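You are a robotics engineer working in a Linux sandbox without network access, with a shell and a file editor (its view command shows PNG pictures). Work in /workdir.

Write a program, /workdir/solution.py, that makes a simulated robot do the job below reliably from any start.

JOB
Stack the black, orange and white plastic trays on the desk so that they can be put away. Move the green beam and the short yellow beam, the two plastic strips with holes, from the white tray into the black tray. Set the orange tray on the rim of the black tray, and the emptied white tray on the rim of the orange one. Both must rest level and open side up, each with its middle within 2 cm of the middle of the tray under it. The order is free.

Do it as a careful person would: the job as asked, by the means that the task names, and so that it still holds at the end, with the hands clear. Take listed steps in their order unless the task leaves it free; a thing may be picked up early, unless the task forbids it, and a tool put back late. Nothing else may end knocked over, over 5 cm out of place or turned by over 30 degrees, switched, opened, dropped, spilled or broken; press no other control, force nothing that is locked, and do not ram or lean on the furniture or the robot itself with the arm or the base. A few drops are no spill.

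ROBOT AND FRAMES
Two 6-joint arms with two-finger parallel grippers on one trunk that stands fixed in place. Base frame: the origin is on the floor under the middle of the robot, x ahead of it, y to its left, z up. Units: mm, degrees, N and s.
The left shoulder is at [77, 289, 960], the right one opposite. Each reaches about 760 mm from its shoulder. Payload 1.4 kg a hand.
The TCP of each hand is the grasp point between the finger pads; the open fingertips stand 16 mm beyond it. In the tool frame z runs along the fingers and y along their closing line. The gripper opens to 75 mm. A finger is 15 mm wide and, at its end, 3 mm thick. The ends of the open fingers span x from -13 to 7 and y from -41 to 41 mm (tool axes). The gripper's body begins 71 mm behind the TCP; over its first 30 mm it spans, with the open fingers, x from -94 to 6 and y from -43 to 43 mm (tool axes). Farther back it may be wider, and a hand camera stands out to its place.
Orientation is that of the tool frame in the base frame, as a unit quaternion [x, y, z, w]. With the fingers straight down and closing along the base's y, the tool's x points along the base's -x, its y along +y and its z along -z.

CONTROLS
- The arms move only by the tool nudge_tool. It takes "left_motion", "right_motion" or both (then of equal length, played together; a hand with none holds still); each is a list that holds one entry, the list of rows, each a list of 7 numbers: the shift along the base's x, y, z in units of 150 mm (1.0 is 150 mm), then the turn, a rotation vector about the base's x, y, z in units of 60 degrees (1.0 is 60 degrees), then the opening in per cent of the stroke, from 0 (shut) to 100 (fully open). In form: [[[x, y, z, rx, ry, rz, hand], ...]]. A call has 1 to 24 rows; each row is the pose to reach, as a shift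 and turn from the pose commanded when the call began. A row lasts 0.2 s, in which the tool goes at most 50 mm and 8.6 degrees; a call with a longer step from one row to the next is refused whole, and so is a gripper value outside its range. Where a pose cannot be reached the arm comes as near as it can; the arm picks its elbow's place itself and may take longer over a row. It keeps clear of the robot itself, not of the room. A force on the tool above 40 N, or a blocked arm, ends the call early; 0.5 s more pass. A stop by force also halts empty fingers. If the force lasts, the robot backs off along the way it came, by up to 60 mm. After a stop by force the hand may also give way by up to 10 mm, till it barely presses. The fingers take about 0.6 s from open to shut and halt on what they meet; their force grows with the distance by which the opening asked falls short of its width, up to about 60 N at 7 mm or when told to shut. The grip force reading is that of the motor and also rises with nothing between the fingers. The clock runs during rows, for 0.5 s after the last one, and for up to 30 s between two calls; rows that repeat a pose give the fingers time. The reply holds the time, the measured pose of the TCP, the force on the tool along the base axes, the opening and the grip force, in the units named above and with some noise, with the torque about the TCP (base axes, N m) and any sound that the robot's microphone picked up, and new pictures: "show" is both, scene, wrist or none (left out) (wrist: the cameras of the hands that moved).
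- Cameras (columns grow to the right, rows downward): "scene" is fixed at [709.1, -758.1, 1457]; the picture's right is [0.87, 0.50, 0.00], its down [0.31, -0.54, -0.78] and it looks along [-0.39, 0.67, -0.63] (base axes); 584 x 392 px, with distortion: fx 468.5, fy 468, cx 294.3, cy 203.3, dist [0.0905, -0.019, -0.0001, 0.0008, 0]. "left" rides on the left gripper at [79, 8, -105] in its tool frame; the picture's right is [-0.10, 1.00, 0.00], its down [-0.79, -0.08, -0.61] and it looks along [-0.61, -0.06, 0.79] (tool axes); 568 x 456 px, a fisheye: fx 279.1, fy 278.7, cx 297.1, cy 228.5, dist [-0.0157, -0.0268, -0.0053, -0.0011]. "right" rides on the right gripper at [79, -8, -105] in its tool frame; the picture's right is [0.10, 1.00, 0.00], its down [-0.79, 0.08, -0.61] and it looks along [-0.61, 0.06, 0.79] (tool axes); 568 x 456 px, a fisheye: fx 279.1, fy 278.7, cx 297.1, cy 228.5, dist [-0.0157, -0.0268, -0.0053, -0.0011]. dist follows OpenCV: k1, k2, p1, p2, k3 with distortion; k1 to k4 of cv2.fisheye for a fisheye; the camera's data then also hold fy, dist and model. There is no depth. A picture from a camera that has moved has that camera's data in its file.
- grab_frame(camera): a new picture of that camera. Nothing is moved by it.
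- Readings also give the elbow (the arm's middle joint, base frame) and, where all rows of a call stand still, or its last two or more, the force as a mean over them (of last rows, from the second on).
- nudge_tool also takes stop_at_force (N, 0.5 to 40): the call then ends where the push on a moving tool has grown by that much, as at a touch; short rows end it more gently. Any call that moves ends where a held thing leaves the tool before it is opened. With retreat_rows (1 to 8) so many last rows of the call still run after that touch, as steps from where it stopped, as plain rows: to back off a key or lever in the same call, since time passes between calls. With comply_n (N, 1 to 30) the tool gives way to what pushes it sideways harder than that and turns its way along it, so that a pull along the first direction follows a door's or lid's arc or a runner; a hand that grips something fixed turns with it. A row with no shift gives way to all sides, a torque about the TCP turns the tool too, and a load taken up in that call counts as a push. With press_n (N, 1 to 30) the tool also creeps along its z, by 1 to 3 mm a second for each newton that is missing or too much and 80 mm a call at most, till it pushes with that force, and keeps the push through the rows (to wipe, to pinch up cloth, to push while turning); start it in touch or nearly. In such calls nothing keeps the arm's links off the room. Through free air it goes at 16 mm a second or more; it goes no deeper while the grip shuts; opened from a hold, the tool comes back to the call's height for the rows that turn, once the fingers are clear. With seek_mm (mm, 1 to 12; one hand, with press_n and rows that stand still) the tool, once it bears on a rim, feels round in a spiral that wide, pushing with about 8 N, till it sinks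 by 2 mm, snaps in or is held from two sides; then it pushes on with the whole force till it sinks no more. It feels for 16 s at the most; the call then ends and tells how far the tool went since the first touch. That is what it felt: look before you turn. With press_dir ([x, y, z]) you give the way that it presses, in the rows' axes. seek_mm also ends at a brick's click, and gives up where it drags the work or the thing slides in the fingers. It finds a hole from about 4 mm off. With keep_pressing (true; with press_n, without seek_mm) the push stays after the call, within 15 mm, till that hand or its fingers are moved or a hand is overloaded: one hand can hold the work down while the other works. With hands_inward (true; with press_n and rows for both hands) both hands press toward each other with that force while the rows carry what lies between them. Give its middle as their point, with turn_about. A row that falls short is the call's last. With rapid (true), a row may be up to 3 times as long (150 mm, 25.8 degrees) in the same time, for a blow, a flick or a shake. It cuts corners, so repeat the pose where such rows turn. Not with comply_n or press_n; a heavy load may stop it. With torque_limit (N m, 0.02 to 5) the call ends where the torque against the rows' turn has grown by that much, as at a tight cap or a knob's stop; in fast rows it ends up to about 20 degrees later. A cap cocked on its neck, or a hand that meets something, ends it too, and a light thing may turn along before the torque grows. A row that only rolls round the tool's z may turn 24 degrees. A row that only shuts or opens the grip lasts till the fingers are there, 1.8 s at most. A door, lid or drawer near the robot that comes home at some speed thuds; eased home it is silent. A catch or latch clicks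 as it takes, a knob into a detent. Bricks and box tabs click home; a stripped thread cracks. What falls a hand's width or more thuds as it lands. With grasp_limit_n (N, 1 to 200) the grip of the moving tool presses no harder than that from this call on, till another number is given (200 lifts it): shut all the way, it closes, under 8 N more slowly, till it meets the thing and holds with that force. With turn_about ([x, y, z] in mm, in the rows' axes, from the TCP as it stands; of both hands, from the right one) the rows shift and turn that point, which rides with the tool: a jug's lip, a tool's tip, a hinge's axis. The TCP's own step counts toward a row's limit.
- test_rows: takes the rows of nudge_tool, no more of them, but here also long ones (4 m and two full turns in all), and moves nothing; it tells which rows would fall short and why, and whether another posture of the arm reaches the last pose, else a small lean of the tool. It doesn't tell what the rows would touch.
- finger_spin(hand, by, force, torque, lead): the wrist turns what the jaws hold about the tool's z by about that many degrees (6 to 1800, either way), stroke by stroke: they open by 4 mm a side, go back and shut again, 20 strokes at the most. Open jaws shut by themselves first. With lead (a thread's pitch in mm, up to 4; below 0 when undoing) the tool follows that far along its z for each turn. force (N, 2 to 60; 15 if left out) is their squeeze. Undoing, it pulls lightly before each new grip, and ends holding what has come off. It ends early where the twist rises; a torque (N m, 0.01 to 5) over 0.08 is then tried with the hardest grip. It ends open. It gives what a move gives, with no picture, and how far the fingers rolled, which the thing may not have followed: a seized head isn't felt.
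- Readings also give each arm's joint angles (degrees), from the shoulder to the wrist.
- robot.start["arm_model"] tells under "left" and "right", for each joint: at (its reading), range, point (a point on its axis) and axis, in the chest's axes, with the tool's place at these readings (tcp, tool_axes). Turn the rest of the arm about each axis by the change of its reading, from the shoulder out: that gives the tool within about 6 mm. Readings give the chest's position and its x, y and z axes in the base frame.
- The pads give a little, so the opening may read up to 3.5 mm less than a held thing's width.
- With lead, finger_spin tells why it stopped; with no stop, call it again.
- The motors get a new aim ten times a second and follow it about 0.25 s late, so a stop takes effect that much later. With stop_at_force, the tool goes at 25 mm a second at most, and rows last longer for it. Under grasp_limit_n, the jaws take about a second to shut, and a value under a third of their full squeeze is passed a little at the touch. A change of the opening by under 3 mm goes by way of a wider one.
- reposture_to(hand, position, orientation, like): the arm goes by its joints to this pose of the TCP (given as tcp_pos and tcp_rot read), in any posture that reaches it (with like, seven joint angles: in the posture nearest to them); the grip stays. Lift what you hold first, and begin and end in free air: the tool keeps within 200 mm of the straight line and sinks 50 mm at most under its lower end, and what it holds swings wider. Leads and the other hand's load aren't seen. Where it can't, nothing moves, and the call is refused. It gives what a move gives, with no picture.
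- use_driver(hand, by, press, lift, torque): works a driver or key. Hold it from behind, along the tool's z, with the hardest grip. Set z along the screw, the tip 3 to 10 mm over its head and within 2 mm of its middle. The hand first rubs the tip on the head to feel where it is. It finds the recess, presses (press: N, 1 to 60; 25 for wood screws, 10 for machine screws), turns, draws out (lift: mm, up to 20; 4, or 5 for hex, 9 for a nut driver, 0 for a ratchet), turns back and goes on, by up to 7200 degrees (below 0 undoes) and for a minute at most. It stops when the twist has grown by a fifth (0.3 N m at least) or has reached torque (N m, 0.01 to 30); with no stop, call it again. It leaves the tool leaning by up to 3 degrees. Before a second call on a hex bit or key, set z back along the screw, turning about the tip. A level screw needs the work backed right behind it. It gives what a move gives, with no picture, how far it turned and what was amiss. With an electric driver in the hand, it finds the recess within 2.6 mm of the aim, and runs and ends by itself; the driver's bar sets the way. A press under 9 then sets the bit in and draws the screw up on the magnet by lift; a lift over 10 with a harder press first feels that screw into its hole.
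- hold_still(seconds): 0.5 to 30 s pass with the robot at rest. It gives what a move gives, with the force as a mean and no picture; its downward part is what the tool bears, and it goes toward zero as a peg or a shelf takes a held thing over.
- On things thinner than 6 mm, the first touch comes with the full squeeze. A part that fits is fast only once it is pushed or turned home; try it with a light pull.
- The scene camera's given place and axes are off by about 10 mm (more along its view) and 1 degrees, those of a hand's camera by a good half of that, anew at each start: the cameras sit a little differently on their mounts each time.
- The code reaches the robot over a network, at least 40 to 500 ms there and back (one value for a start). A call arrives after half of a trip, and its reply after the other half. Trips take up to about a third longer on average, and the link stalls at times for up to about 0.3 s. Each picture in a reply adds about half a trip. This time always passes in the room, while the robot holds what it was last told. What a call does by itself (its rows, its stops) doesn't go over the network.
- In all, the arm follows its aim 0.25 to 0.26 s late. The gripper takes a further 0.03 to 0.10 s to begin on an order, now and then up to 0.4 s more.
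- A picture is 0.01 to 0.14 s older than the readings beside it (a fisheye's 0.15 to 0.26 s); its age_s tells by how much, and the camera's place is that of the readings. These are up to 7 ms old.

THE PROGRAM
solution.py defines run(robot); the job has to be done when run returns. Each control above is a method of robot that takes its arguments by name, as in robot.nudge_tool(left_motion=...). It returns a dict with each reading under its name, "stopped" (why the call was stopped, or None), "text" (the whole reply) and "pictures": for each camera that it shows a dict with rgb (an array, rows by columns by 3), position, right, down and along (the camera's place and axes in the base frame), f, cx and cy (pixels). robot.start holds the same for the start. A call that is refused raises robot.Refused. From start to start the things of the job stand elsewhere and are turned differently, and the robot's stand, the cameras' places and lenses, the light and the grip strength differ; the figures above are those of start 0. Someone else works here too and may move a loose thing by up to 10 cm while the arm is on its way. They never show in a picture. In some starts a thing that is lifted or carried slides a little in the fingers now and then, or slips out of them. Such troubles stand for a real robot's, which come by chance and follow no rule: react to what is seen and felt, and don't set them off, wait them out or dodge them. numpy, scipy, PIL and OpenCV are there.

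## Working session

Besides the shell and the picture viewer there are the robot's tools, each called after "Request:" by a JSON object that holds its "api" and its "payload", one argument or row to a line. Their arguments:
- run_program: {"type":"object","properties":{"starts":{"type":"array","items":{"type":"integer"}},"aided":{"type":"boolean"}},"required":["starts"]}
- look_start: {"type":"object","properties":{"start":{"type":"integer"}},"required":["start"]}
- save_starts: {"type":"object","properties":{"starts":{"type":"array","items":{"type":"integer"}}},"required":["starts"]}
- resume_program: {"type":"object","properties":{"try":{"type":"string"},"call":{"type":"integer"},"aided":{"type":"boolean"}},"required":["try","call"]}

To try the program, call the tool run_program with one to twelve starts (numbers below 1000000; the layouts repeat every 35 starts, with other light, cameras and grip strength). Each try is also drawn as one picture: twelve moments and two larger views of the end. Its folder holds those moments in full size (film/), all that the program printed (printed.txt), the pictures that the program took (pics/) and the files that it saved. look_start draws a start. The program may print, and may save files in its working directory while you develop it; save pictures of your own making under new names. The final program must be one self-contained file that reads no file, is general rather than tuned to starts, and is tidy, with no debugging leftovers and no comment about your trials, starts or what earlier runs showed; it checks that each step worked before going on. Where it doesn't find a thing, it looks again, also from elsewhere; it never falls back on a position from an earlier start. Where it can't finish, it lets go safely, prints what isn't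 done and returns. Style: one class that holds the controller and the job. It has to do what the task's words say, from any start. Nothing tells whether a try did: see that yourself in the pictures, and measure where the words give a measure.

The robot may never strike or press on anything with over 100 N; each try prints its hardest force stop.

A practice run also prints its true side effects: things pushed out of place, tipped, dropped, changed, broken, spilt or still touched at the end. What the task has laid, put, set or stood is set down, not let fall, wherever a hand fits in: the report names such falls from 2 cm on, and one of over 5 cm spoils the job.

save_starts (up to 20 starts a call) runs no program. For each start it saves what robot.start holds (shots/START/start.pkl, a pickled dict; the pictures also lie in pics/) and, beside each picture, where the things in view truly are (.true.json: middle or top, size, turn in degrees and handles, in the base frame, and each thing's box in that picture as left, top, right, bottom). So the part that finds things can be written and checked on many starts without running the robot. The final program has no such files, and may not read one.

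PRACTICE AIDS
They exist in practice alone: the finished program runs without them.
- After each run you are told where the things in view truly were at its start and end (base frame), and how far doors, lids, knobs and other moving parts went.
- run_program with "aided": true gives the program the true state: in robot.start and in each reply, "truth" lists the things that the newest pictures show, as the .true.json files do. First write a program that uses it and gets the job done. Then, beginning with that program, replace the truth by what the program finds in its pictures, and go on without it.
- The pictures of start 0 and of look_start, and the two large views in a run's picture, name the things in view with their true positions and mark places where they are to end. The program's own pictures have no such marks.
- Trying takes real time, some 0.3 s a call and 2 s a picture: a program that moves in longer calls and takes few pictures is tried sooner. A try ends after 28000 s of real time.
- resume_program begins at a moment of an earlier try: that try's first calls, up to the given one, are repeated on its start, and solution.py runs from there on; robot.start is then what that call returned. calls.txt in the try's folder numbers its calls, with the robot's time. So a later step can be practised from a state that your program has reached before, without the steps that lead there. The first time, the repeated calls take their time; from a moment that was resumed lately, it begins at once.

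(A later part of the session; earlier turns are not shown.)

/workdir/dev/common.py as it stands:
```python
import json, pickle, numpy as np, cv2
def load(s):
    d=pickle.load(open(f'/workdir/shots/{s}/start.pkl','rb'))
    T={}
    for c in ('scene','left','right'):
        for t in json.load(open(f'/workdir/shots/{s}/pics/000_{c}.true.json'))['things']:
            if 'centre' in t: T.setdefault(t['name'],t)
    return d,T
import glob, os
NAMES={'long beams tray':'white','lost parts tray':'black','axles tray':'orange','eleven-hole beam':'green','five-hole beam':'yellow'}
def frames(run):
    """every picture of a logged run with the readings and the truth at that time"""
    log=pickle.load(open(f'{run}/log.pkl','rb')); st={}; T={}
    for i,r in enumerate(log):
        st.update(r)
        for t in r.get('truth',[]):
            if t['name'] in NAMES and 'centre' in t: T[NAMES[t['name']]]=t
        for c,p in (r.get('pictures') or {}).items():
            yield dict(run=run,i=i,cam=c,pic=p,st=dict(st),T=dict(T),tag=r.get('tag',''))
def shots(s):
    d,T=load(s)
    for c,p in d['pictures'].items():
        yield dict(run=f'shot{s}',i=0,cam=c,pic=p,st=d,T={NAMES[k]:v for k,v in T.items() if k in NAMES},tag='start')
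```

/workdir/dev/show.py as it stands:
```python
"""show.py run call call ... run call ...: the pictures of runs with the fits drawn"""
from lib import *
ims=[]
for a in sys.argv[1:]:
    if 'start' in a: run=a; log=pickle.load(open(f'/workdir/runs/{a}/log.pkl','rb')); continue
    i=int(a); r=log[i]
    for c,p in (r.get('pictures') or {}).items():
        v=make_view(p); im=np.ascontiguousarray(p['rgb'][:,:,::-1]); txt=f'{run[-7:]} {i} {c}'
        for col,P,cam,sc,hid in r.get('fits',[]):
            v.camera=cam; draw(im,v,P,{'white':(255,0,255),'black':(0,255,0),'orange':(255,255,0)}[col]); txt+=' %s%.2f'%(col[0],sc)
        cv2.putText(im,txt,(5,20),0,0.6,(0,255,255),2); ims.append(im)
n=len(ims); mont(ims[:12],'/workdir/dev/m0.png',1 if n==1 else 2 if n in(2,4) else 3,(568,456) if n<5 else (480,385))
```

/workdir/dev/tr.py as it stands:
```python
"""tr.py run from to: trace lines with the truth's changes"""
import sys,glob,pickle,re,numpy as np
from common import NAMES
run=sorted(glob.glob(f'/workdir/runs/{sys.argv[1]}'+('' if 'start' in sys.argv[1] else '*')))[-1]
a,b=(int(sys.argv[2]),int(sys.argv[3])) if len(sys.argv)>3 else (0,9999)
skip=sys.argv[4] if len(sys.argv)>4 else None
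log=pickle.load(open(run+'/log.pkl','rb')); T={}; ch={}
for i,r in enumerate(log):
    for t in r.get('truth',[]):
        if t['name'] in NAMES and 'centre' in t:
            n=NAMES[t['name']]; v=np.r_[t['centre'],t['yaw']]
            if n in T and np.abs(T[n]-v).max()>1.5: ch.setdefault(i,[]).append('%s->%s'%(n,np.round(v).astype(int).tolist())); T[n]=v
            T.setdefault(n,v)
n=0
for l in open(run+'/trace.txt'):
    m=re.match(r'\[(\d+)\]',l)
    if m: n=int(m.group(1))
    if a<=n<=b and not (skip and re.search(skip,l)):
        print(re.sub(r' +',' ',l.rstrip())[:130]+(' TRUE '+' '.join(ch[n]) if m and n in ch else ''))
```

Request:
{"api": "run_program", "payload": {
  "starts": [1,4,6],
  "aided": true
}}

```text
start 1: the program ran to its end; ended at 429 s after 169 calls; force stops 0; side effects: none; picture: runs/020_start1/film.png
truly, at the start (base frame, mm): eleven-hole beam middle [550.0, -230.0, 749.0], turned -90.0 degrees; lost parts tray top [531.0, 82.0, 743.0], turned 168.0 degrees; five-hole beam middle [505.0, -230.0, 749.0], turned -90.0 degrees; axles tray middle [574.0, 322.0, 760.0], turned -90.0 degrees; lost parts tray middle [531.0, 82.0, 760.0], turned 168.0 degrees; long beams tray middle [530.0, -230.0, 760.0], turned -90.0 degrees; main keyboard first control key middle [437.0, -519.0, 757.0], slid to -0.0 (shut 0.0, open 4.0); main keyboard first system key middle [443.0, -542.0, 757.0], slid to -0.0 (shut 0.0, open 4.0); main keyboard first shift key middle [458.0, -523.0, 757.0], slid to -0.0 (shut 0.0, open 4.0); main keyboard first alt key middle [450.0, -565.0, 757.0], slid to -0.0 (shut 0.0, open 4.0); main keyboard letter z key middle [466.0, -553.0, 757.0], slid to -0.0 (shut 0.0, open 4.0); main keyboard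 caps lock key middle [475.0, -513.0, 757.0], slid to -0.0 (shut 0.0, open 4.0); main keyboard letter a key middle [482.0, -539.0, 757.0], slid to -0.0 (shut 0.0, open 4.0); main keyboard letter x key middle [471.0, -571.0, 757.0], slid to -0.0 (shut 0.0, open 4.0); main keyboard tab key middle [492.0, -506.0, 757.0], slid to -0.0 (shut 0.0, open 4.0); main keyboard letter s key middle [487.0, -557.0, 757.0], slid to -0.0 (shut 0.0, open 4.0)
truly, at the end (base frame, mm): eleven-hole beam middle [496.0, 68.0, 749.0], turned -139.0 degrees; axles tray middle [538.0, 78.0, 800.0], turned -100.0 degrees; lost parts tray middle [528.0, 63.0, 760.0], turned 173.0 degrees; long beams tray middle [539.0, 78.0, 840.0], turned -9.0 degrees; main keyboard first control key middle [437.0, -519.0, 757.0], slid to -0.0 (shut 0.0, open 4.0); main keyboard first shift key middle [458.0, -523.0, 757.0], slid to -0.0 (shut 0.0, open 4.0); main keyboard caps lock key middle [475.0, -513.0, 757.0], slid to -0.0 (shut 0.0, open 4.0); main keyboard first system key middle [443.0, -542.0, 757.0], slid to -0.0 (shut 0.0, open 4.0); main keyboard tab key middle [492.0, -506.0, 757.0], slid to -0.0 (shut 0.0, open 4.0); main keyboard grave key middle [509.0, -496.0, 757.0], slid to -0.0 (shut 0.0, open 4.0); main keyboard letter a key middle [482.0, -539.0, 757.0], slid to -0.0 (shut 0.0, open 4.0); main keyboard letter z key middle [466.0, -553.0, 757.0], slid to -0.0 (shut 0.0, open 4.0); red ball middle [570.0, -418.0, 766.0], turned -90.0 degrees; main keyboard first alt key middle [450.0, -565.0, 757.0], slid to -0.0 (shut 0.0, open 4.0); main keyboard letter q key middle [499.0, -529.0, 757.0], slid to -0.0 (shut 0.0, open 4.0); main keyboard digit one key middle [514.0, -514.0, 757.0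], slid to -0.0 (shut 0.0, open 4.0)
truly, parts that move: main keyboard first control key slides from 0 (shut) to 4 (open) mm: -0 at the start, -0 to -0 on the way, -0 at the end; main keyboard first system key slides from 0 (shut) to 4 (open) mm: -0 at the start, -0 to -0 on the way, -0 at the end; main keyboard first shift key slides from 0 (shut) to 4 (open) mm: -0 at the start, -0 to -0 on the way, -0 at the end; main keyboard first alt key slides from 0 (shut) to 4 (open) mm: -0 at the start, -0 to -0 on the way, -0 at the end; main keyboard letter z key slides from 0 (shut) to 4 (open) mm: -0 at the start, -0 to -0 on the way, -0 at the end; main keyboard caps lock key slides from 0 (shut) to 4 (open) mm: -0 at the start, -0 to -0 on the way, -0 at the end; main keyboard letter a key slides from 0 (shut) to 4 (open) mm: -0 at the start, -0 to -0 on the way, -0 at the end; main keyboard letter x key slides from 0 (shut) to 4 (open) mm: -0 at the start, -0 to -0 on the way, -0 at the end
the orange tray has slipped out of the fingers [53]
the white tray has slipped out of the fingers [109]
done [169]

start 4: the program ran to its end; ended at 372 s after 131 calls; force stops 0; side effects: none; picture: runs/020_start4/film.png
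truly, at the start (base frame, mm): eleven-hole beam middle [550.0, -230.0, 749.0], turned -90.0 degrees; lost parts tray top [475.0, 22.0, 743.0], turned -84.0 degrees; five-hole beam middle [505.0, -230.0, 749.0], turned -90.0 degrees; axles tray middle [592.0, 348.0, 760.0], turned -90.0 degrees; lost parts tray middle [475.0, 22.0, 760.0], turned -84.0 degrees; long beams tray middle [530.0, -230.0, 760.0], turned -90.0 degrees; main keyboard first control key middle [437.0, -519.0, 757.0], slid to -0.0 (shut 0.0, open 4.0); main keyboard first system key middle [443.0, -542.0, 757.0], slid to -0.0 (shut 0.0, open 4.0); main keyboard first shift key middle [458.0, -523.0, 757.0], slid to -0.0 (shut 0.0, open 4.0); main keyboard first alt key middle [450.0, -565.0, 757.0], slid to -0.0 (shut 0.0, open 4.0); main keyboard caps lock key middle [475.0, -513.0, 757.0], slid to -0.0 (shut 0.0, open 4.0); main keyboard letter z key middle [466.0, -553.0, 757.0], slid to -0.0 (shut 0.0, open 4.0); main keyboard letter a key middle [482.0, -539.0, 757.0], slid to -0.0 (shut 0.0, open 4.0); main keyboard tab key middle [492.0, -506.0, 757.0], slid to -0.0 (shut 0.0, open 4.0); main keyboard letter x key middle [471.0, -571.0, 757.0], slid to -0.0 (shut 0.0, open 4.0); main keyboard letter s key middle [487.0, -557.0, 757.0], slid to -0.0 (shut 0.0, open 4.0)
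truly, at the end (base frame, mm): eleven-hole beam middle [463.0, -6.0, 749.0], turned -59.0 degrees; five-hole beam middle [501.0, 3.0, 749.0], turned 142.0 degrees; axles tray middle [471.0, 17.0, 800.0], turned -169.0 degrees; lost parts tray middle [472.0, 18.0, 760.0], turned -83.0 degrees; long beams tray middle [469.0, 17.0, 840.0], turned -77.0 degrees; main keyboard first control key middle [437.0, -519.0, 757.0], slid to -0.0 (shut 0.0, open 4.0); main keyboard first shift key middle [458.0, -523.0, 757.0], slid to -0.0 (shut 0.0, open 4.0); main keyboard caps lock key middle [475.0, -513.0, 757.0], slid to -0.0 (shut 0.0, open 4.0); main keyboard first system key middle [443.0, -542.0, 757.0], slid to -0.0 (shut 0.0, open 4.0); main keyboard tab key middle [492.0, -506.0, 757.0], slid to -0.0 (shut 0.0, open 4.0); main keyboard grave key middle [509.0, -496.0, 757.0], slid to -0.0 (shut 0.0, open 4.0); main keyboard letter a key middle [482.0, -539.0, 757.0], slid to -0.0 (shut 0.0, open 4.0); red ball middle [570.0, -418.0, 766.0], turned -90.0 degrees; main keyboard letter z key middle [466.0, -553.0, 757.0], slid to -0.0 (shut 0.0, open 4.0); main keyboard letter q key middle [499.0, -529.0, 757.0], slid to -0.0 (shut 0.0, open 4.0); main keyboard first alt key middle [450.0, -565.0, 757.0], slid to -0.0 (shut 0.0, open 4.0)
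truly, parts that move: main keyboard first control key slides from 0 (shut) to 4 (open) mm: -0 at the start, -0 to -0 on the way, -0 at the end; main keyboard first system key slides from 0 (shut) to 4 (open) mm: -0 at the start, -0 to -0 on the way, -0 at the end; main keyboard first shift key slides from 0 (shut) to 4 (open) mm: -0 at the start, -0 to -0 on the way, -0 at the end; main keyboard first alt key slides from 0 (shut) to 4 (open) mm: -0 at the start, -0 to -0 on the way, -0 at the end; main keyboard caps lock key slides from 0 (shut) to 4 (open) mm: -0 at the start, -0 to -0 on the way, -0 at the end; main keyboard letter z key slides from 0 (shut) to 4 (open) mm: -0 at the start, -0 to -0 on the way, -0 at the end; main keyboard letter a key slides from 0 (shut) to 4 (open) mm: -0 at the start, -0 to -0 on the way, -0 at the end; main keyboard tab key slides from 0 (shut) to 4 (open) mm: -0 at the start, -0 to -0 on the way, -0 at the end
the orange tray has slipped out of the fingers [59]
the white tray has slipped out of the fingers [99]
done [131]

start 6: the program ran to its end; ended at 402 s after 144 calls; force stops 0; side effects: none; picture: runs/020_start6/film.png
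truly, at the start (base frame, mm): eleven-hole beam middle [550.0, -230.0, 749.0], turned -90.0 degrees; lost parts tray top [576.0, 15.0, 743.0], turned 167.0 degrees; five-hole beam middle [505.0, -230.0, 749.0], turned -90.0 degrees; axles tray middle [594.0, 226.0, 760.0], turned -90.0 degrees; lost parts tray middle [576.0, 15.0, 760.0], turned 167.0 degrees; long beams tray middle [530.0, -230.0, 760.0], turned -90.0 degrees; main keyboard first control key middle [437.0, -519.0, 757.0], slid to -0.0 (shut 0.0, open 4.0); main keyboard first system key middle [443.0, -542.0, 757.0], slid to -0.0 (shut 0.0, open 4.0); main keyboard first alt key middle [450.0, -565.0, 757.0], slid to -0.0 (shut 0.0, open 4.0); main keyboard first shift key middle [458.0, -523.0, 757.0], slid to -0.0 (shut 0.0, open 4.0); main keyboard letter z key middle [466.0, -553.0, 757.0], slid to -0.0 (shut 0.0, open 4.0); main keyboard letter x key middle [471.0, -571.0, 757.0], slid to -0.0 (shut 0.0, open 4.0); main keyboard caps lock key middle [475.0, -513.0, 757.0], slid to -0.0 (shut 0.0, open 4.0); main keyboard letter a key middle [482.0, -539.0, 757.0], slid to -0.0 (shut 0.0, open 4.0); main keyboard letter c key middle [477.0, -590.0, 757.0], slid to -0.0 (shut 0.0, open 4.0); main keyboard letter s key middle [487.0, -557.0, 757.0], slid to -0.0 (shut 0.0, open 4.0)
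truly, at the end (base frame, mm): eleven-hole beam middle [540.0, 28.0, 749.0], turned -142.0 degrees; lost parts tray top [576.0, 18.0, 743.0], turned 167.0 degrees; axles tray middle [575.0, 17.0, 800.0], turned -94.0 degrees; lost parts tray middle [576.0, 18.0, 760.0], turned 167.0 degrees; long beams tray middle [562.0, 17.0, 840.0], turned -16.0 degrees; main keyboard first control key middle [437.0, -519.0, 757.0], slid to -0.0 (shut 0.0, open 4.0); main keyboard first shift key middle [458.0, -523.0, 757.0], slid to -0.0 (shut 0.0, open 4.0); main keyboard caps lock key middle [475.0, -513.0, 757.0], slid to -0.0 (shut 0.0, open 4.0); main keyboard first system key middle [443.0, -542.0, 757.0], slid to -0.0 (shut 0.0, open 4.0); main keyboard tab key middle [492.0, -506.0, 757.0], slid to -0.0 (shut 0.0, open 4.0); main keyboard grave key middle [509.0, -496.0, 757.0], slid to -0.0 (shut 0.0, open 4.0); red ball middle [570.0, -418.0, 766.0], turned -90.0 degrees; main keyboard letter a key middle [482.0, -539.0, 757.0], slid to -0.0 (shut 0.0, open 4.0); main keyboard letter z key middle [466.0, -553.0, 757.0], slid to -0.0 (shut 0.0, open 4.0); main keyboard letter q key middle [499.0, -529.0, 757.0], slid to -0.0 (shut 0.0, open 4.0); main keyboard escape key middle [535.0, -489.0, 757.0], slid to -0.0 (shut 0.0, open 4.0)
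truly, parts that move: main keyboard first control key slides from 0 (shut) to 4 (open) mm: -0 at the start, -0 to -0 on the way, -0 at the end; main keyboard first system key slides from 0 (shut) to 4 (open) mm: -0 at the start, -0 to -0 on the way, -0 at the end; main keyboard first alt key slides from 0 (shut) to 4 (open) mm: -0 at the start, -0 to -0 on the way, -0 at the end; main keyboard first shift key slides from 0 (shut) to 4 (open) mm: -0 at the start, -0 to -0 on the way, -0 at the end; main keyboard letter z key slides from 0 (shut) to 4 (open) mm: -0 at the start, -0 to -0 on the way, -0 at the end; main keyboard letter x key slides from 0 (shut) to 4 (open) mm: -0 at the start, -0 to -0 on the way, -0 at the end; main keyboard caps lock key slides from 0 (shut) to 4 (open) mm: -0 at the start, -0 to -0 on the way, -0 at the end; main keyboard letter a key slides from 0 (shut) to 4 (open) mm: -0 at the start, -0 to -0 on the way, -0 at the end
the orange tray has slipped out of the fingers [51]
the white tray has slipped out of the fingers [87]
the white tray is not where it was [94]
the orange tray is not where it was [103]
not found: orange tray [142]
the orange tray is not on the black one; the white tray is not on the orange one [144]
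```

```bash
cd /workdir/dev; python3 tr.py 020_start6 86 104 "ball|look|beam|miss" | sed 's/rows=[0-9]* //g; s/t=[0-9.]* //g; s/F=\[[^]]*\] //; s/ twist.*//; s/\(tilt [0-9.]*\).*/\1/' | grep -v "w=7[45].[0-9]$" | cut -c1-150 | head -50; python3 show.py 020_start6 91 94 98 103
```

```text
[86] right p=[517.0, -128.3, 877.8] w=2.4 TRUE white->[526, -228, 862, -91]
 FORCED DROP white 16 24
[87] right p=[482.6, 31.4, 920.2] w=0.0 TRUE white->[571, 2, 840, -19]
PRINT the white tray has slipped out of the fingers
 fit orange None
 fit orange None
 register orange False [574.9 20.9 780. 86. ]
 fit black 0.38 0.27 [568.9 10.9 731.9 167.9] tilt 1.7
 fit black 0.36 0.27 [568.1 9.5 734.8 168.5] tilt 1.0
 register black False [575.1 22. 740. 166.9]
 fit white 0.53 0.41 [778.9 447.2 742.4 128.3] tilt 0.8
 fit white 0.71 1.00 [705.8 165.6 756.2 62.3] tilt 24.9
 fit white 0.66 0.99 [681.9 42.4 812.8 157.2] tilt 25.0
 plan left white orange [-93.8 0. 31. ] [-90. 43. 0.] 5.46
 plan right white orange [-59. 63.8 31. ] [ 0. 46. 0.] 2545.72
 fit white 0.09 0.93 [712. 170.5 759.1 62.9] tilt 24.6
 fit white 0.29 1.00 [880.1 249.7 765. 60.3] tilt 23.1
 fit white 0.32 1.00 [715.5 202. 804. 40.6] tilt 28.5
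 register white False [705.8 165.6 756.2 62.3]
PRINT the white tray is not where it was
 fit black 0.16 0.00 [575.1 22. 740. 166.9] tilt 0.0
 fit black 0.29 0.15 [583. 54.9 739.3 166.1] tilt 0.2
 register black False [575.1 22. 740. 166.9]
 fit orange None
 fit orange 0.11 0.23 [458.7 24.9 778.8 88.3] tilt 0.7
 register orange False [574.9 20.9 780. 86. ]
 fit white 0.49 0.88 [ 750.6 -317.2 747.4 1. ] tilt 3.5
 fit white 0.65 1.00 [723.9 -93.6 771.4 125.8] tilt 27.8
 fit white 0.54 1.00 [701.6 -63.5 792.4 131.1] tilt 25.9
 plan left white orange [59. 63.7 31. ] [180. 46. 0.] 4991.21
 plan right white orange [93.8 29. 31. ] [-90. 46. -0.] 1106.81
 fit white 0.38 1.00 [762.6 -94.8 795.3 125.9] tilt 22.3
 fit white 0.49 1.00 [856.2 -23.5 778.8 124.3] tilt 25.4
 fit white 0.47 1.00 [742.5 -61.7 832.8 122.6] tilt 34.6
 register white True [856.2 -23.5 778.8 124.3]
 fit orange None
 fit orange None
 plan right white orange [93.8 29. 31. ] [-90. 46. -0.] 5611.37
[101] right p=[613.3, -58.2, 856.9] w=36.1 TRUE white->[562, 17, 840, -15]
 viewpoint [552.8 168.1 975.6] 0.99
 fit orange None
 fit orange None
 register orange False [574.9 20.9 780. 86. ]
PRINT the orange tray is not where it was
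```

```bash
cd /workdir/dev; python3 tr.py 020_start1 106 169 "ball|look|beam|miss|fit|plan|viewp" | sed 's/rows=[0-9]* //g; s/t=[0-9.]* //g; s/F=\[[^]]*\] //; s/ twist.*//; s/\(tilt [0-9.]*\).*/\1/; s/p=\[[^]]*\] //; s/\(green\|yellow\)->\[[^]]*\] //g' | grep -v "w=[0-9.]*$" | cut -c1-150 | head -50
```

```text
[108] right w=2.6 TRUE white->[526, 65, 863, -7]
 FORCED DROP white 9 18
[109] right w=0.0 TRUE orange->[532, 89, 800, -104] white->[504, -96, 760, -26]
PRINT the white tray has slipped out of the fingers
 register orange True [527.4 78. 780. 77.7]
 register orange True [533.5 90.9 780. 75.9]
 register black True [526.6 51.2 740. 174.4]
 register orange True [533.5 90.9 780. 76.1]
 register orange True [533.5 90.9 780. 75.8]
[125] left w=2.6 TRUE orange->[528, 90, 824, -105]
[126] left w=2.6 TRUE orange->[522, 50, 825, -101]
 held 0.59 25.10 [ -6.3 -13.5 25.1 -0.1 1.3 1.6]
[128] left w=2.6 TRUE orange->[526, 62, 808, -102]
 held 0.60 13.09 [-4.5 -5.5 13.1 -0.6 0.6 -0.4]
[130] left w=2.6 TRUE orange->[527, 68, 803, -102]
 held 0.59 8.83 [-3.4 0.3 8.8 -0. 1. -0.1]
[132] left w=2.6 TRUE orange->[534, 64, 801, -102]
 held 0.60 6.20 [ 5.8 2.1 0. -1. -0.5 0.2]
 seat [ 7. 0.5 40. ]
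 register white True [511.6 -85.4 740. 153.8]
 register orange True [539.9 69.7 780. 76.5]
 register white True [511.6 -85.4 740. 154.4]
 register white True [511.6 -85.4 740. 154.6]
 register white True [511.6 -85.4 740. 154.5]
[153] right w=2.4 TRUE orange->[538, 78, 800, -100] white->[499, -97, 866, -26]
[154] right w=2.2 TRUE white->[531, 58, 858, -13]
 held 0.66 18.54 [ -8.5 -19. 18.5 -0.8 1.2 -4.4]
[156] right w=2.2 TRUE white->[538, 74, 860, -9]
 held 0.68 20.14 [-0.8 -3. 20.1 -0.2 0.5 -0.5]
[158] right w=2.2 TRUE white->[535, 74, 844, -9]
 held 0.67 3.79 [-4.1 -3. 3.8 -0.4 0.9 0.2]
[160] right w=2.2 TRUE white->[539, 79, 849, -9]
 held 0.68 8.86 [ 0.2 1.9 8.9 0.3 0. -0.1]
[162] right w=2.2 TRUE white->[538, 78, 841, -9]
 held 0.68 1.31 [-0.1 -0.1 0. 0.1 -0.4 0.4]
 seat [ 0.5 0.7 40. ]
PRINT done
cpu 146
```

```bash
cd /workdir && cat build.sh && wc -l src/* && cat src/a_head.py src/b_vision.py
```

```text
#!/bin/bash
cd /workdir
cat src/a_head.py src/b_vision.py src/c_arm.py src/d0_class.py src/d_plan.py src/e_job.py > solution.py
[ "$1" = final ] || cat dev/tail.py >> solution.py
[ "$1" = drop ] && { echo "_WHAT='$2'.split(); _WHEN=($3)" >> solution.py; cat dev/drop.py >> solution.py; }
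[ "$1" = with ] && cat dev/$2.py >> solution.py
python3 -m py_compile solution.py && wc -l solution.py
  139 src/a_head.py
  234 src/b_vision.py
  135 src/c_arm.py
  409 src/d0_class.py
  119 src/d_plan.py
  341 src/e_job.py
 1377 total
"""Move two beams into the black tray and stack the orange and the white tray on it.

Lengths are in mm and angles in degrees. A pose is a 4 x 4 matrix in the robot's base frame.
"""
import functools
import itertools
from types import SimpleNamespace

import cv2
import numpy as np
from scipy.spatial.transform import Rotation

DESK = 740.0                                  # height of the desk top
TRAY_HALF = np.array([95.0, 65.0])            # a tray's pose is that of the middle of its underside
TRAY_HEIGHT, TRAY_CORNER, TRAY_WALL, TRAY_FLOOR = 40.0, 12.0, 2.5, 4.0
ROUNDING = 1.0                                # of a tray's edges
BEAM_LENGTH = {"green": 109.0, "yellow": 49.0}
BEAM_WIDTH = 10.0
STROKE = 75.0                                 # the gripper's widest opening
BALL_RADIUS = 26.0
TRAY_GRIP_HEIGHT = 31.0                       # of the TCP over a held tray's underside
TRAY_OPENING, TRAY_RELEASE, BEAM_OPENING, BEAM_RELEASE = 36.0, 26.0, 32.0, 22.0
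WALL_GRIP, BEAM_GRIP = (1.0, 6.0), (5.5, 10.5)   # openings between which the fingers hold a thing
TRAY_CLEARANCE, BEAM_CLEARANCE = 28.0, 16.0   # of a carried thing over the rims
CENTRED, ALLOWED = 11.0, 19.0                 # offsets of stacked trays: wanted, and borne once a third is on top
PILED = 110.0                                 # trays whose middles are nearer than this lie one on the other
LEANING = 7.5                                 # a tray tilted by more than this leans on something
LOW_EYE, HOVER_EYE = 100.0, 135.0             # a hand camera's height over a thing: least useful, and wanted
BEAM_GOAL_RANGE = np.array([75.0, 45.0, 180.0, 15.0, 10.0])
DESK_AREA = np.array([[330.0, 780.0], [-480.0, 580.0]])   # x and y within which things are sought
GOOD_FIT = {"white": 0.58, "orange": 0.5, "black": 0.52}
FAIR_FIT = {"white": 0.42, "orange": 0.38, "black": 0.38}
# Pixels by which blur and shade shift the outer rim, the foot and the far and near inner rim in a picture.
EDGE_BLEED = {"white": (-1.1, 0.4, -0.4, -0.5), "orange": (0.3, 0.6, 0.4, -0.7), "black": (0.8, 1.2, 0.2, -0.9)}
ARM_GAP = 100.0                               # kept between the arms
MOST_STEPS = 24
STACK = (("orange", "black"), ("white", "orange"))
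TRAYS = ("black", "orange", "white")
HANDS = ("left", "right")
OTHER = {"left": "right", "right": "left"}
JOINT_LAG = np.array([[-0.2, -0.8, -0.65, -0.38, -0.3, -0.35], [0.2, 0.8, 0.25, 0.38, 0.3, 0.35]])
X, Y, Z = np.eye(3)
FLIP = np.diag([-1.0, 1.0, -1.0, 1.0])


def name_of(colour):
    return f"{colour} tray" if colour in TRAYS else f"{colour} beam"


# ---------------------------------------------------------------- geometry

def turn(vector):
    """Rotation matrices for rotation vectors in degrees."""
    vector = np.asarray(vector, float)
    return Rotation.from_rotvec(vector.reshape(-1, 3), degrees=True).as_matrix().reshape(vector.shape + (3,))


def turn_of(rotation):
    """Rotation vectors in degrees for rotation matrices."""
    return Rotation.from_matrix(rotation.reshape(-1, 3, 3)).as_rotvec(degrees=True).reshape(rotation.shape[:-1])


def pose(position, rotation=np.eye(3)):
    position = np.asarray(position, float)
    result = np.zeros(np.broadcast_shapes(position.shape[:-1], rotation.shape[:-2]) + (4, 4))
    result[..., :3, :3], result[..., :3, 3], result[..., 3, 3] = rotation, position, 1.0
    return result


def level_pose(position, yaw):
    return pose(position, turn(np.multiply.outer(yaw, Z)))


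def place(frame, points):
    """Points given in a frame (or in each of many frames), in the base frame."""
    return np.asarray(points, float) @ np.swapaxes(frame[..., :3, :3], -1, -2) + frame[..., None, :3, 3]


def moved(frame, step):
    """A frame after a step: a shift (3 numbers) and a turn about its own origin (3 numbers)."""
    return pose(frame[..., :3, 3] + step[..., :3], turn(step[..., 3:]) @ frame[..., :3, :3])


def step_between(start, end):
    rotation = end[..., :3, :3] @ np.swapaxes(start[..., :3, :3], -1, -2)
    return np.concatenate([end[..., :3, 3] - start[..., :3, 3], turn_of(rotation)], -1)


def yaw_of(frame):
    return np.degrees(np.arctan2(frame[..., 1, 0], frame[..., 0, 0]))


def yaw_near(frame, other):
    """The yaw of a thing that looks the same from both ends: the one nearer to another frame's."""
    return yaw_of(other) + (yaw_of(frame) - yaw_of(other) + 90) % 180 - 90


def tilt_of(frame):
    return np.degrees(np.arccos(np.clip(frame[..., 2, 2], -1, 1)))


def norm(vector):
    return np.linalg.norm(vector, axis=-1)


def unit(vector):
    return vector / (norm(vector)[..., None] + 1e-9)


def grid(*axes):
    return np.stack(np.meshgrid(*axes, indexing="ij"), -1).reshape(-1, len(axes)).astype(float)


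@functools.lru_cache
def tray_outline(count):
    """Evenly spaced points round a tray, seen from above, and their outward normals."""
    angles = np.radians(grid(range(0, 360, 90), np.linspace(0, 90, 7)))
    normals = np.c_[np.cos(angles.sum(1)), np.sin(angles.sum(1))]
    corners = np.sign(np.c_[np.cos(angles[:, 0] + 0.7), np.sin(angles[:, 0] + 0.7)]) * (TRAY_HALF - TRAY_CORNER)
    ring = np.c_[corners + TRAY_CORNER * normals, normals]
    ring = np.vstack([ring, ring[:1]])
    length = np.r_[0, np.cumsum(norm(np.diff(ring[:, :2], axis=0)))]
    at = (np.arange(count) + 0.5) / count * length[-1]
    ring = np.stack([np.interp(at, length, column) for column in ring.T], 1)
    return np.c_[ring[:, :2], np.zeros(count)], unit(np.c_[ring[:, 2:], np.zeros(count)])


def tray_shell(count=48):
    ring = tray_outline(count)[0]
    return np.vstack([ring, ring + TRAY_HEIGHT * Z])


def hand_parts(opening):
    """The corners of both fingers and of the gripper's body in the tool frame."""
    finger = np.array([[7, 0, 16], [7, 2.5, 16], [-5, 0, 16], [-15, 0, 6], [7, 7.5, -12], [7, 23, -46],
                       [7, 25, -62], [7, 0, -62], [-55, 0, -62], [-55, 25, -62]]) + opening / 2 * Y
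    return [finger, finger * [1, -1, 1], grid([7, -94], [-45, 0, 45], [-66, -100])]


# ---------------------------------------------------------------- pictures

def make_view(picture):
    """A picture with its camera, its colour masks and the maps in which edges are sought."""
    rgb = cv2.GaussianBlur(np.asarray(picture["rgb"], np.float32), (0, 0), 0.7)
    red, green, blue = np.moveaxis(rgb, -1, 0)
    peak = rgb.max(-1)
    bright = peak / np.percentile(peak, 82)
    vivid = (peak - rgb.min(-1)) / (peak + 15)
    light = np.log(rgb.mean(-1) + 10)
    warm = (red - blue) / (red + blue + 25)
    around = cv2.medianBlur(np.uint8(128 + 127 * warm[::4, ::4]), 21)
    warmer = warm - (cv2.resize(around, warm.shape[::-1]) - 128.0) / 127
    axes = np.array([picture["right"], picture["down"], picture["along"]], float).T
    view = SimpleNamespace(
        camera=pose(picture["position"], Rotation.from_matrix(axes).as_matrix()),
        focal=np.array([picture["f"], picture.get("fy", picture["f"])]),
        centre=np.array([picture["cx"], picture["cy"]]),
        dist=np.r_[picture.get("dist", []), np.zeros(5)],
        fisheye=picture.get("model") == "fisheye",
        rgb=rgb, light=light,
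        edges={"white": (light - 1.2 * warm) / 0.035,
               "orange": (red - blue) / (cv2.GaussianBlur(red + blue, (0, 0), 8) + 25) / 0.06,
               "black": -light / 0.11},
        colours={"white": (bright > 0.4) & (vivid < 0.36),
                 "orange": (warm > 0.33) & (green < 0.68 * red),
                 "black": (bright < 0.6) & (vivid < 0.4),
                 "yellow": ((warm > 0.36) | (warm > 0.16) & (warmer > 0.15) & (green > 0.52 * (red + blue)))
                 & (green > 0.66 * red) & (green < 1.05 * red),
                 "green": (green > 1.15 * red + 3) & (green > 0.57 * (red + blue) + 2),
                 "red": (red > 2.2 * green + 12) & (green < 1.3 * blue + 6)},
        hidden=np.zeros(peak.shape, np.uint8))
    if view.fisheye:
        view.hidden[:] = 1
        cv2.circle(view.hidden, tuple(int(c) for c in view.centre), int(view.focal[0]), 0, -1)
    view.hidden[:3], view.hidden[-3:], view.hidden[:, :3], view.hidden[:, -3:] = 1, 1, 1, 1
    return view


def project(view, points):
    local = (points - view.camera[:3, 3]) @ view.camera[:3, :3]
    k, radius = view.dist, np.hypot(local[..., 0], local[..., 1]) + 1e-9
    angle = np.minimum(np.arctan2(radius, local[..., 2]), 1.45 if view.fisheye else 0.95)
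    if view.fisheye:
        square = angle * angle
        spread = angle * (1 + square * (k[0] + square * (k[1] + square * (k[2] + square * k[3]))))
    else:
        square = np.tan(angle) ** 2
        spread = np.tan(angle) * (1 + square * (k[0] + square * (k[1] + square * k[4])))
    return local[..., :2] * (spread / radius)[..., None] * view.focal + view.centre


def rays(view, pixels):
    """The directions in which the camera sees these pixels."""
    angles = np.linspace(0, 1.2 if view.fisheye else 0.9, 200)
    probes = place(view.camera, np.c_[np.sin(angles), 0 * angles, np.cos(angles)])
    spreads = (project(view, probes)[:, 0] - view.centre[0]) / view.focal[0]
    offset = (pixels - view.centre) / view.focal
    angle = np.interp(norm(offset), spreads, angles)[..., None]
    return np.concatenate([unit(offset) * np.sin(angle), np.cos(angle)], -1) @ view.camera[:3, :3].T


def sample(image, pixels, outside=0.0):
    flat = pixels.reshape(-1, 2).astype(np.float32)
    padded = np.zeros((-(-len(flat) // 1024) * 1024, 2), np.float32)
    padded[:len(flat)] = flat
    values = cv2.remap(image.astype(np.float32, copy=False), padded.reshape(-1, 1024, 2), None,
                       cv2.INTER_LINEAR, borderMode=cv2.BORDER_CONSTANT, borderValue=outside)
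    return values.ravel()[:len(flat)].reshape(pixels.shape[:-1])


def cover(view, points, margin):
    """Mask of the part of the picture that a convex body covers, widened by some pixels."""
    mask = np.zeros_like(view.hidden)
    ahead = points[unit(into(view.camera, points))[:, 2] > 0.2]
    if len(ahead):
        hull = cv2.convexHull(np.int32(np.round(project(view, ahead))))
        cv2.fillConvexPoly(mask, hull, 1)
        cv2.polylines(mask, [hull], True, 1, 2 * margin)
    return mask


def blobs(view, colour):
    """For each patch of a colour below the horizon: the directions in which the camera sees its pixels."""
    mask = np.uint8(view.colours[colour] & (view.hidden == 0))
    count, labels = cv2.connectedComponents(cv2.dilate(mask, np.ones((3, 3), np.uint8)))
    labels = labels * mask
    for label in np.nonzero(np.bincount(labels.ravel(), minlength=count)[1:] >= 12)[0] + 1:
        sights = rays(view, np.argwhere(labels == label)[:, ::-1].astype(float))
        if sights[:, 2].max() < -0.05:
            yield sights


def at_height(view, sights, height):
    eye = view.camera[:3, 3]
    return eye + sights * ((height - eye[2]) / sights[..., 2:])


def mount_error(looks):
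    """How far a hand's camera sits from its stated place (tool frame), from the fingers' outline.

    Each look is a view, the tool's pose and the opening."""
    lines = [([7, 2.4, 15], [7, 7.2, -12], 10), ([7, 8.4, -14], [7, 22.2, -46], 10), ([7, 0.7, 16], [7, 1.7, 16], 3),
             ([-14.4, 0, 6], [-6, 0, 15], 4), ([-37.6, 0, -30], [-17, 0, 2], 8)]
    outline = np.vstack([np.linspace(a, b, n) for a, b, n in lines])
    along = np.vstack([np.tile(unit(np.subtract(b, a)), (n, 1)) for a, b, n in lines])
    view, tool, _ = looks[0]
    axes = tool[:3, :3].T @ view.camera[:3, :3]
    best = np.zeros(3)
    for steps, blur in ((grid(*[np.arange(-13.5, 14, 1.5)] * 2, np.arange(-30, 31, 2)), 1.6),
                        (grid(*[np.arange(-1.5, 1.6, 0.25)] * 2, np.arange(-3, 3.1, 0.5)), 0.5)):
        errors, score = best + steps @ axes.T, 0.0
        for (view, tool, opening), side in itertools.product(looks, (1, -1)):
            points = place(tool, (outline + opening / 2 * Y) * [1, side, 1])
            tangent = project(view, points + (along * [1, side, 1]) @ tool[:3, :3].T) - project(view, points)
            outward = side * unit(tangent)[:, ::-1] * [1, -1]
            pixels = project(view, points - (errors @ tool[:3, :3].T)[:, None])
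            light = cv2.GaussianBlur(np.log(view.rgb.max(-1) + 10), (0, 0), blur)
            rise = sample(light, pixels + outward) - sample(light, pixels - outward)
            rise = np.maximum(rise, -0.5 * rise)
            score = score + (rise / (rise + 0.25)).mean(1)
        best = errors[np.argmax(score)]
    return best


def tray_edges(view, colour, frames, count, reach):
    """For trays at these poses: points of the silhouette and of the rim's inner edge, how a shift of each
    shows in the picture, whether it is in view, and the strength of the picture's edges across it."""
    ring, normals = tray_outline(count)
    eye = np.einsum("kij,ki->kj", frames[:, :3, :3], view.camera[:3, 3] - frames[:, :3, 3])
    facing = eye @ normals.T > (ring * normals).sum(1)
    silhouette = ring - ROUNDING * normals + np.where(facing, ROUNDING, TRAY_HEIGHT - ROUNDING)[..., None] * Z
    rim = np.broadcast_to(ring - TRAY_WALL * normals + (TRAY_HEIGHT - ROUNDING) * Z, silhouette.shape)
    points = place(frames, np.concatenate([silhouette, rim], 1))
    tangents = np.vstack([np.cross(Z, normals), np.cross(normals, Z)]) @ np.swapaxes(frames[:, :3, :3], 1, 2)
    across = unit(np.cross(tangents, points - view.camera[:3, 3]))
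    pixels = project(view, points)
    shift = project(view, points + across) - pixels
    bleed = np.take(EDGE_BLEED[colour], np.concatenate([facing, 2 + facing], 1))
    line = pixels[:, :, None] + (bleed[..., None] + np.arange(-reach - 2, reach + 3))[..., None] * unit(shift)[:, :, None]
    profile = np.concatenate([sample(view.edges[colour], line[:, :count]),
                              sample(view.light, line[:, count:]) / 0.05], 1)
    rise = (profile[..., 3:-1] - profile[..., 1:-3]) / 2
    rise = rise - 0.5 * (profile[..., 4:] - profile[..., :-4]) / 4
    if colour == "white":
        rise[:, :count][facing] = np.maximum(rise[:, :count][facing], -0.7 * rise[:, :count][facing])
    rise = np.maximum(2 * rise, 0)
    weight = np.concatenate([np.ones(facing.shape), np.where(facing, 0.8, 0.3)], 1)
    seen = sample(view.hidden, pixels, 1.0) < 0.5
    return points, across * norm(shift)[..., None], weight, seen, rise / (1 + rise)


def tray_score(view, colour, frames, count, reach):
    """How well trays at these poses match the picture (0 to 1), and the share of their edges in view."""
    _, _, weight, seen, strength = tray_edges(view, colour, frames, count, reach)
    falloff = 1 - 0.5 * (np.arange(-reach, reach + 1) / (reach + 1)) ** 2
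    match = (strength * falloff).max(-1)
    in_view = (weight * seen).sum(1)
    score = ((weight * seen * match).sum(1) + 0.3 * (weight * ~seen).sum(1) * 0.5) / (in_view + 0.5 * (weight * ~seen).sum(1))
    return score * np.clip(colour_share(view, colour, frames) / 0.75, 0, 1), in_view / weight.sum(1)


def colour_share(view, colour, frames):
    """The share of a tray's visible area that has its colour. The black tray's floor is left out: it shines."""
    points = tray_outline(20)[0] * 0.96 + 0.6 * TRAY_HEIGHT * Z
    if colour != "black":
        points = np.vstack([points, grid([-60, -20, 20, 60], [-35, 0, 35], [0.5 * TRAY_HEIGHT])])
    pixels = project(view, place(frames, points))
    seen = sample(view.hidden, pixels, 1.0) < 0.5
    return ((sample(view.colours[colour], pixels) * seen).sum(1) + 0.4) / (seen.sum(1) + 1)


def refine_trays(view, colour, frames, anchors, stiffness, reaches):
    """Slide trays onto the picture's edges, each held to its anchor by a 6 x 6 stiffness."""
    for reach in reaches:
        points, shows, weight, seen, strength = tray_edges(view, colour, frames, 72, reach + 1)
        inner, before, after = strength[..., 1:-1], strength[..., :-2], strength[..., 2:]
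        offsets = np.arange(-reach, reach + 1)
        merit = inner * (inner >= before) * (inner >= after) * (1 - 0.5 * (offsets / (reach + 1)) ** 2)
        best = merit.argmax(-1)[..., None]
        inner, before, after, merit = (np.take_along_axis(a, best, -1)[..., 0] for a in (inner, before, after, merit))
        gap = offsets[best[..., 0]] + np.clip(0.5 * (after - before) / (2 * inner - before - after + 1e-6), -0.5, 0.5)
        slope = np.concatenate([shows, np.radians(np.cross(points - frames[:, None, :3, 3], shows))], -1)
        pull = step_between(frames, anchors) @ stiffness
        step, scale = np.zeros(pull.shape), max(0.7, 0.3 * reach)
        for width in (2 * scale, scale, scale):
            left = gap - (slope @ step[..., None])[..., 0]
            trust = 0.3 * weight * seen * merit ** 2 / (1 + (left / width) ** 2) / scale ** 2
            weighted = np.swapaxes(slope * trust[..., None], 1, 2)
            firmness = weighted @ slope + stiffness
            step = np.linalg.solve(firmness, weighted @ gap[..., None] + pull[..., None])[..., 0]
        frames = moved(frames, step)
    return frames, firmness


def doubt(frame, shift, height, tilt, yaw, pivot=None, swing=0.0, slide=np.zeros(3)):
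    """Covariance of a tray's pose, with what a turn of the camera about a pivot and a slide of it add."""
    covariance = np.diag(np.square([shift, shift, height, tilt, tilt, yaw], dtype=float))
    covariance[:3, :3] += np.outer(slide, slide)
    if pivot is not None:
        lever = np.c_[np.radians(np.cross(np.eye(3), frame[:3, 3] - pivot)), np.eye(3)]
        covariance += swing ** 2 * lever.T @ lever
    return covariance


def fit_tray(view, colour, seeds, anchor, covariance):
    """The tray that fits the picture best, starting from these poses; None if none has its colour.

    Without an anchor, each seed is its own."""
    seeds = seeds[colour_share(view, colour, seeds) > 0.45]
    if not len(seeds):
        return None
    scale = view.focal[0] / norm(seeds[:, :3, 3] - view.camera[:3, 3]).mean()
    reach = int(np.clip(7 * scale, 3, 8))
    rough = np.concatenate([tray_score(view, colour, seeds[i:i + 3000], 24, reach)[0]
                            for i in range(0, len(seeds), 3000)])
    seeds = seeds[np.argsort(-rough)[:400]]
    rivals = np.tril(norm(seeds[:, None, :3, 3] - seeds[:, :3, 3]) < 45, -1).sum(1)
    seeds = seeds[rivals < 14][:32]
    stiffness = np.linalg.inv(covariance)
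    anchors = seeds if anchor is None else np.broadcast_to(anchor, seeds.shape)
    frames, firmness = refine_trays(view, colour, seeds, anchors, stiffness, (reach + 3, reach, reach, 4, 3, 2, 2, 2))
    score, in_view = tray_score(view, colour, frames, 72, 1)
    stray = step_between(anchors, frames)
    best = np.argmax(score - 0.002 * (stray @ stiffness * stray).sum(1))
    return SimpleNamespace(pose=frames[best], score=score[best], in_view=in_view[best],
                           spread=np.sqrt(np.diag(np.linalg.inv(firmness[best]))))


def fit_tray_near(view, colour, guess, covariance, count=3000):
    steps = np.random.default_rng(0).multivariate_normal(np.zeros(6), covariance, count)
    return fit_tray(view, colour, moved(guess, steps * np.linspace(0, 1.4, count)[:, None] ** 0.3), guess, covariance)
```

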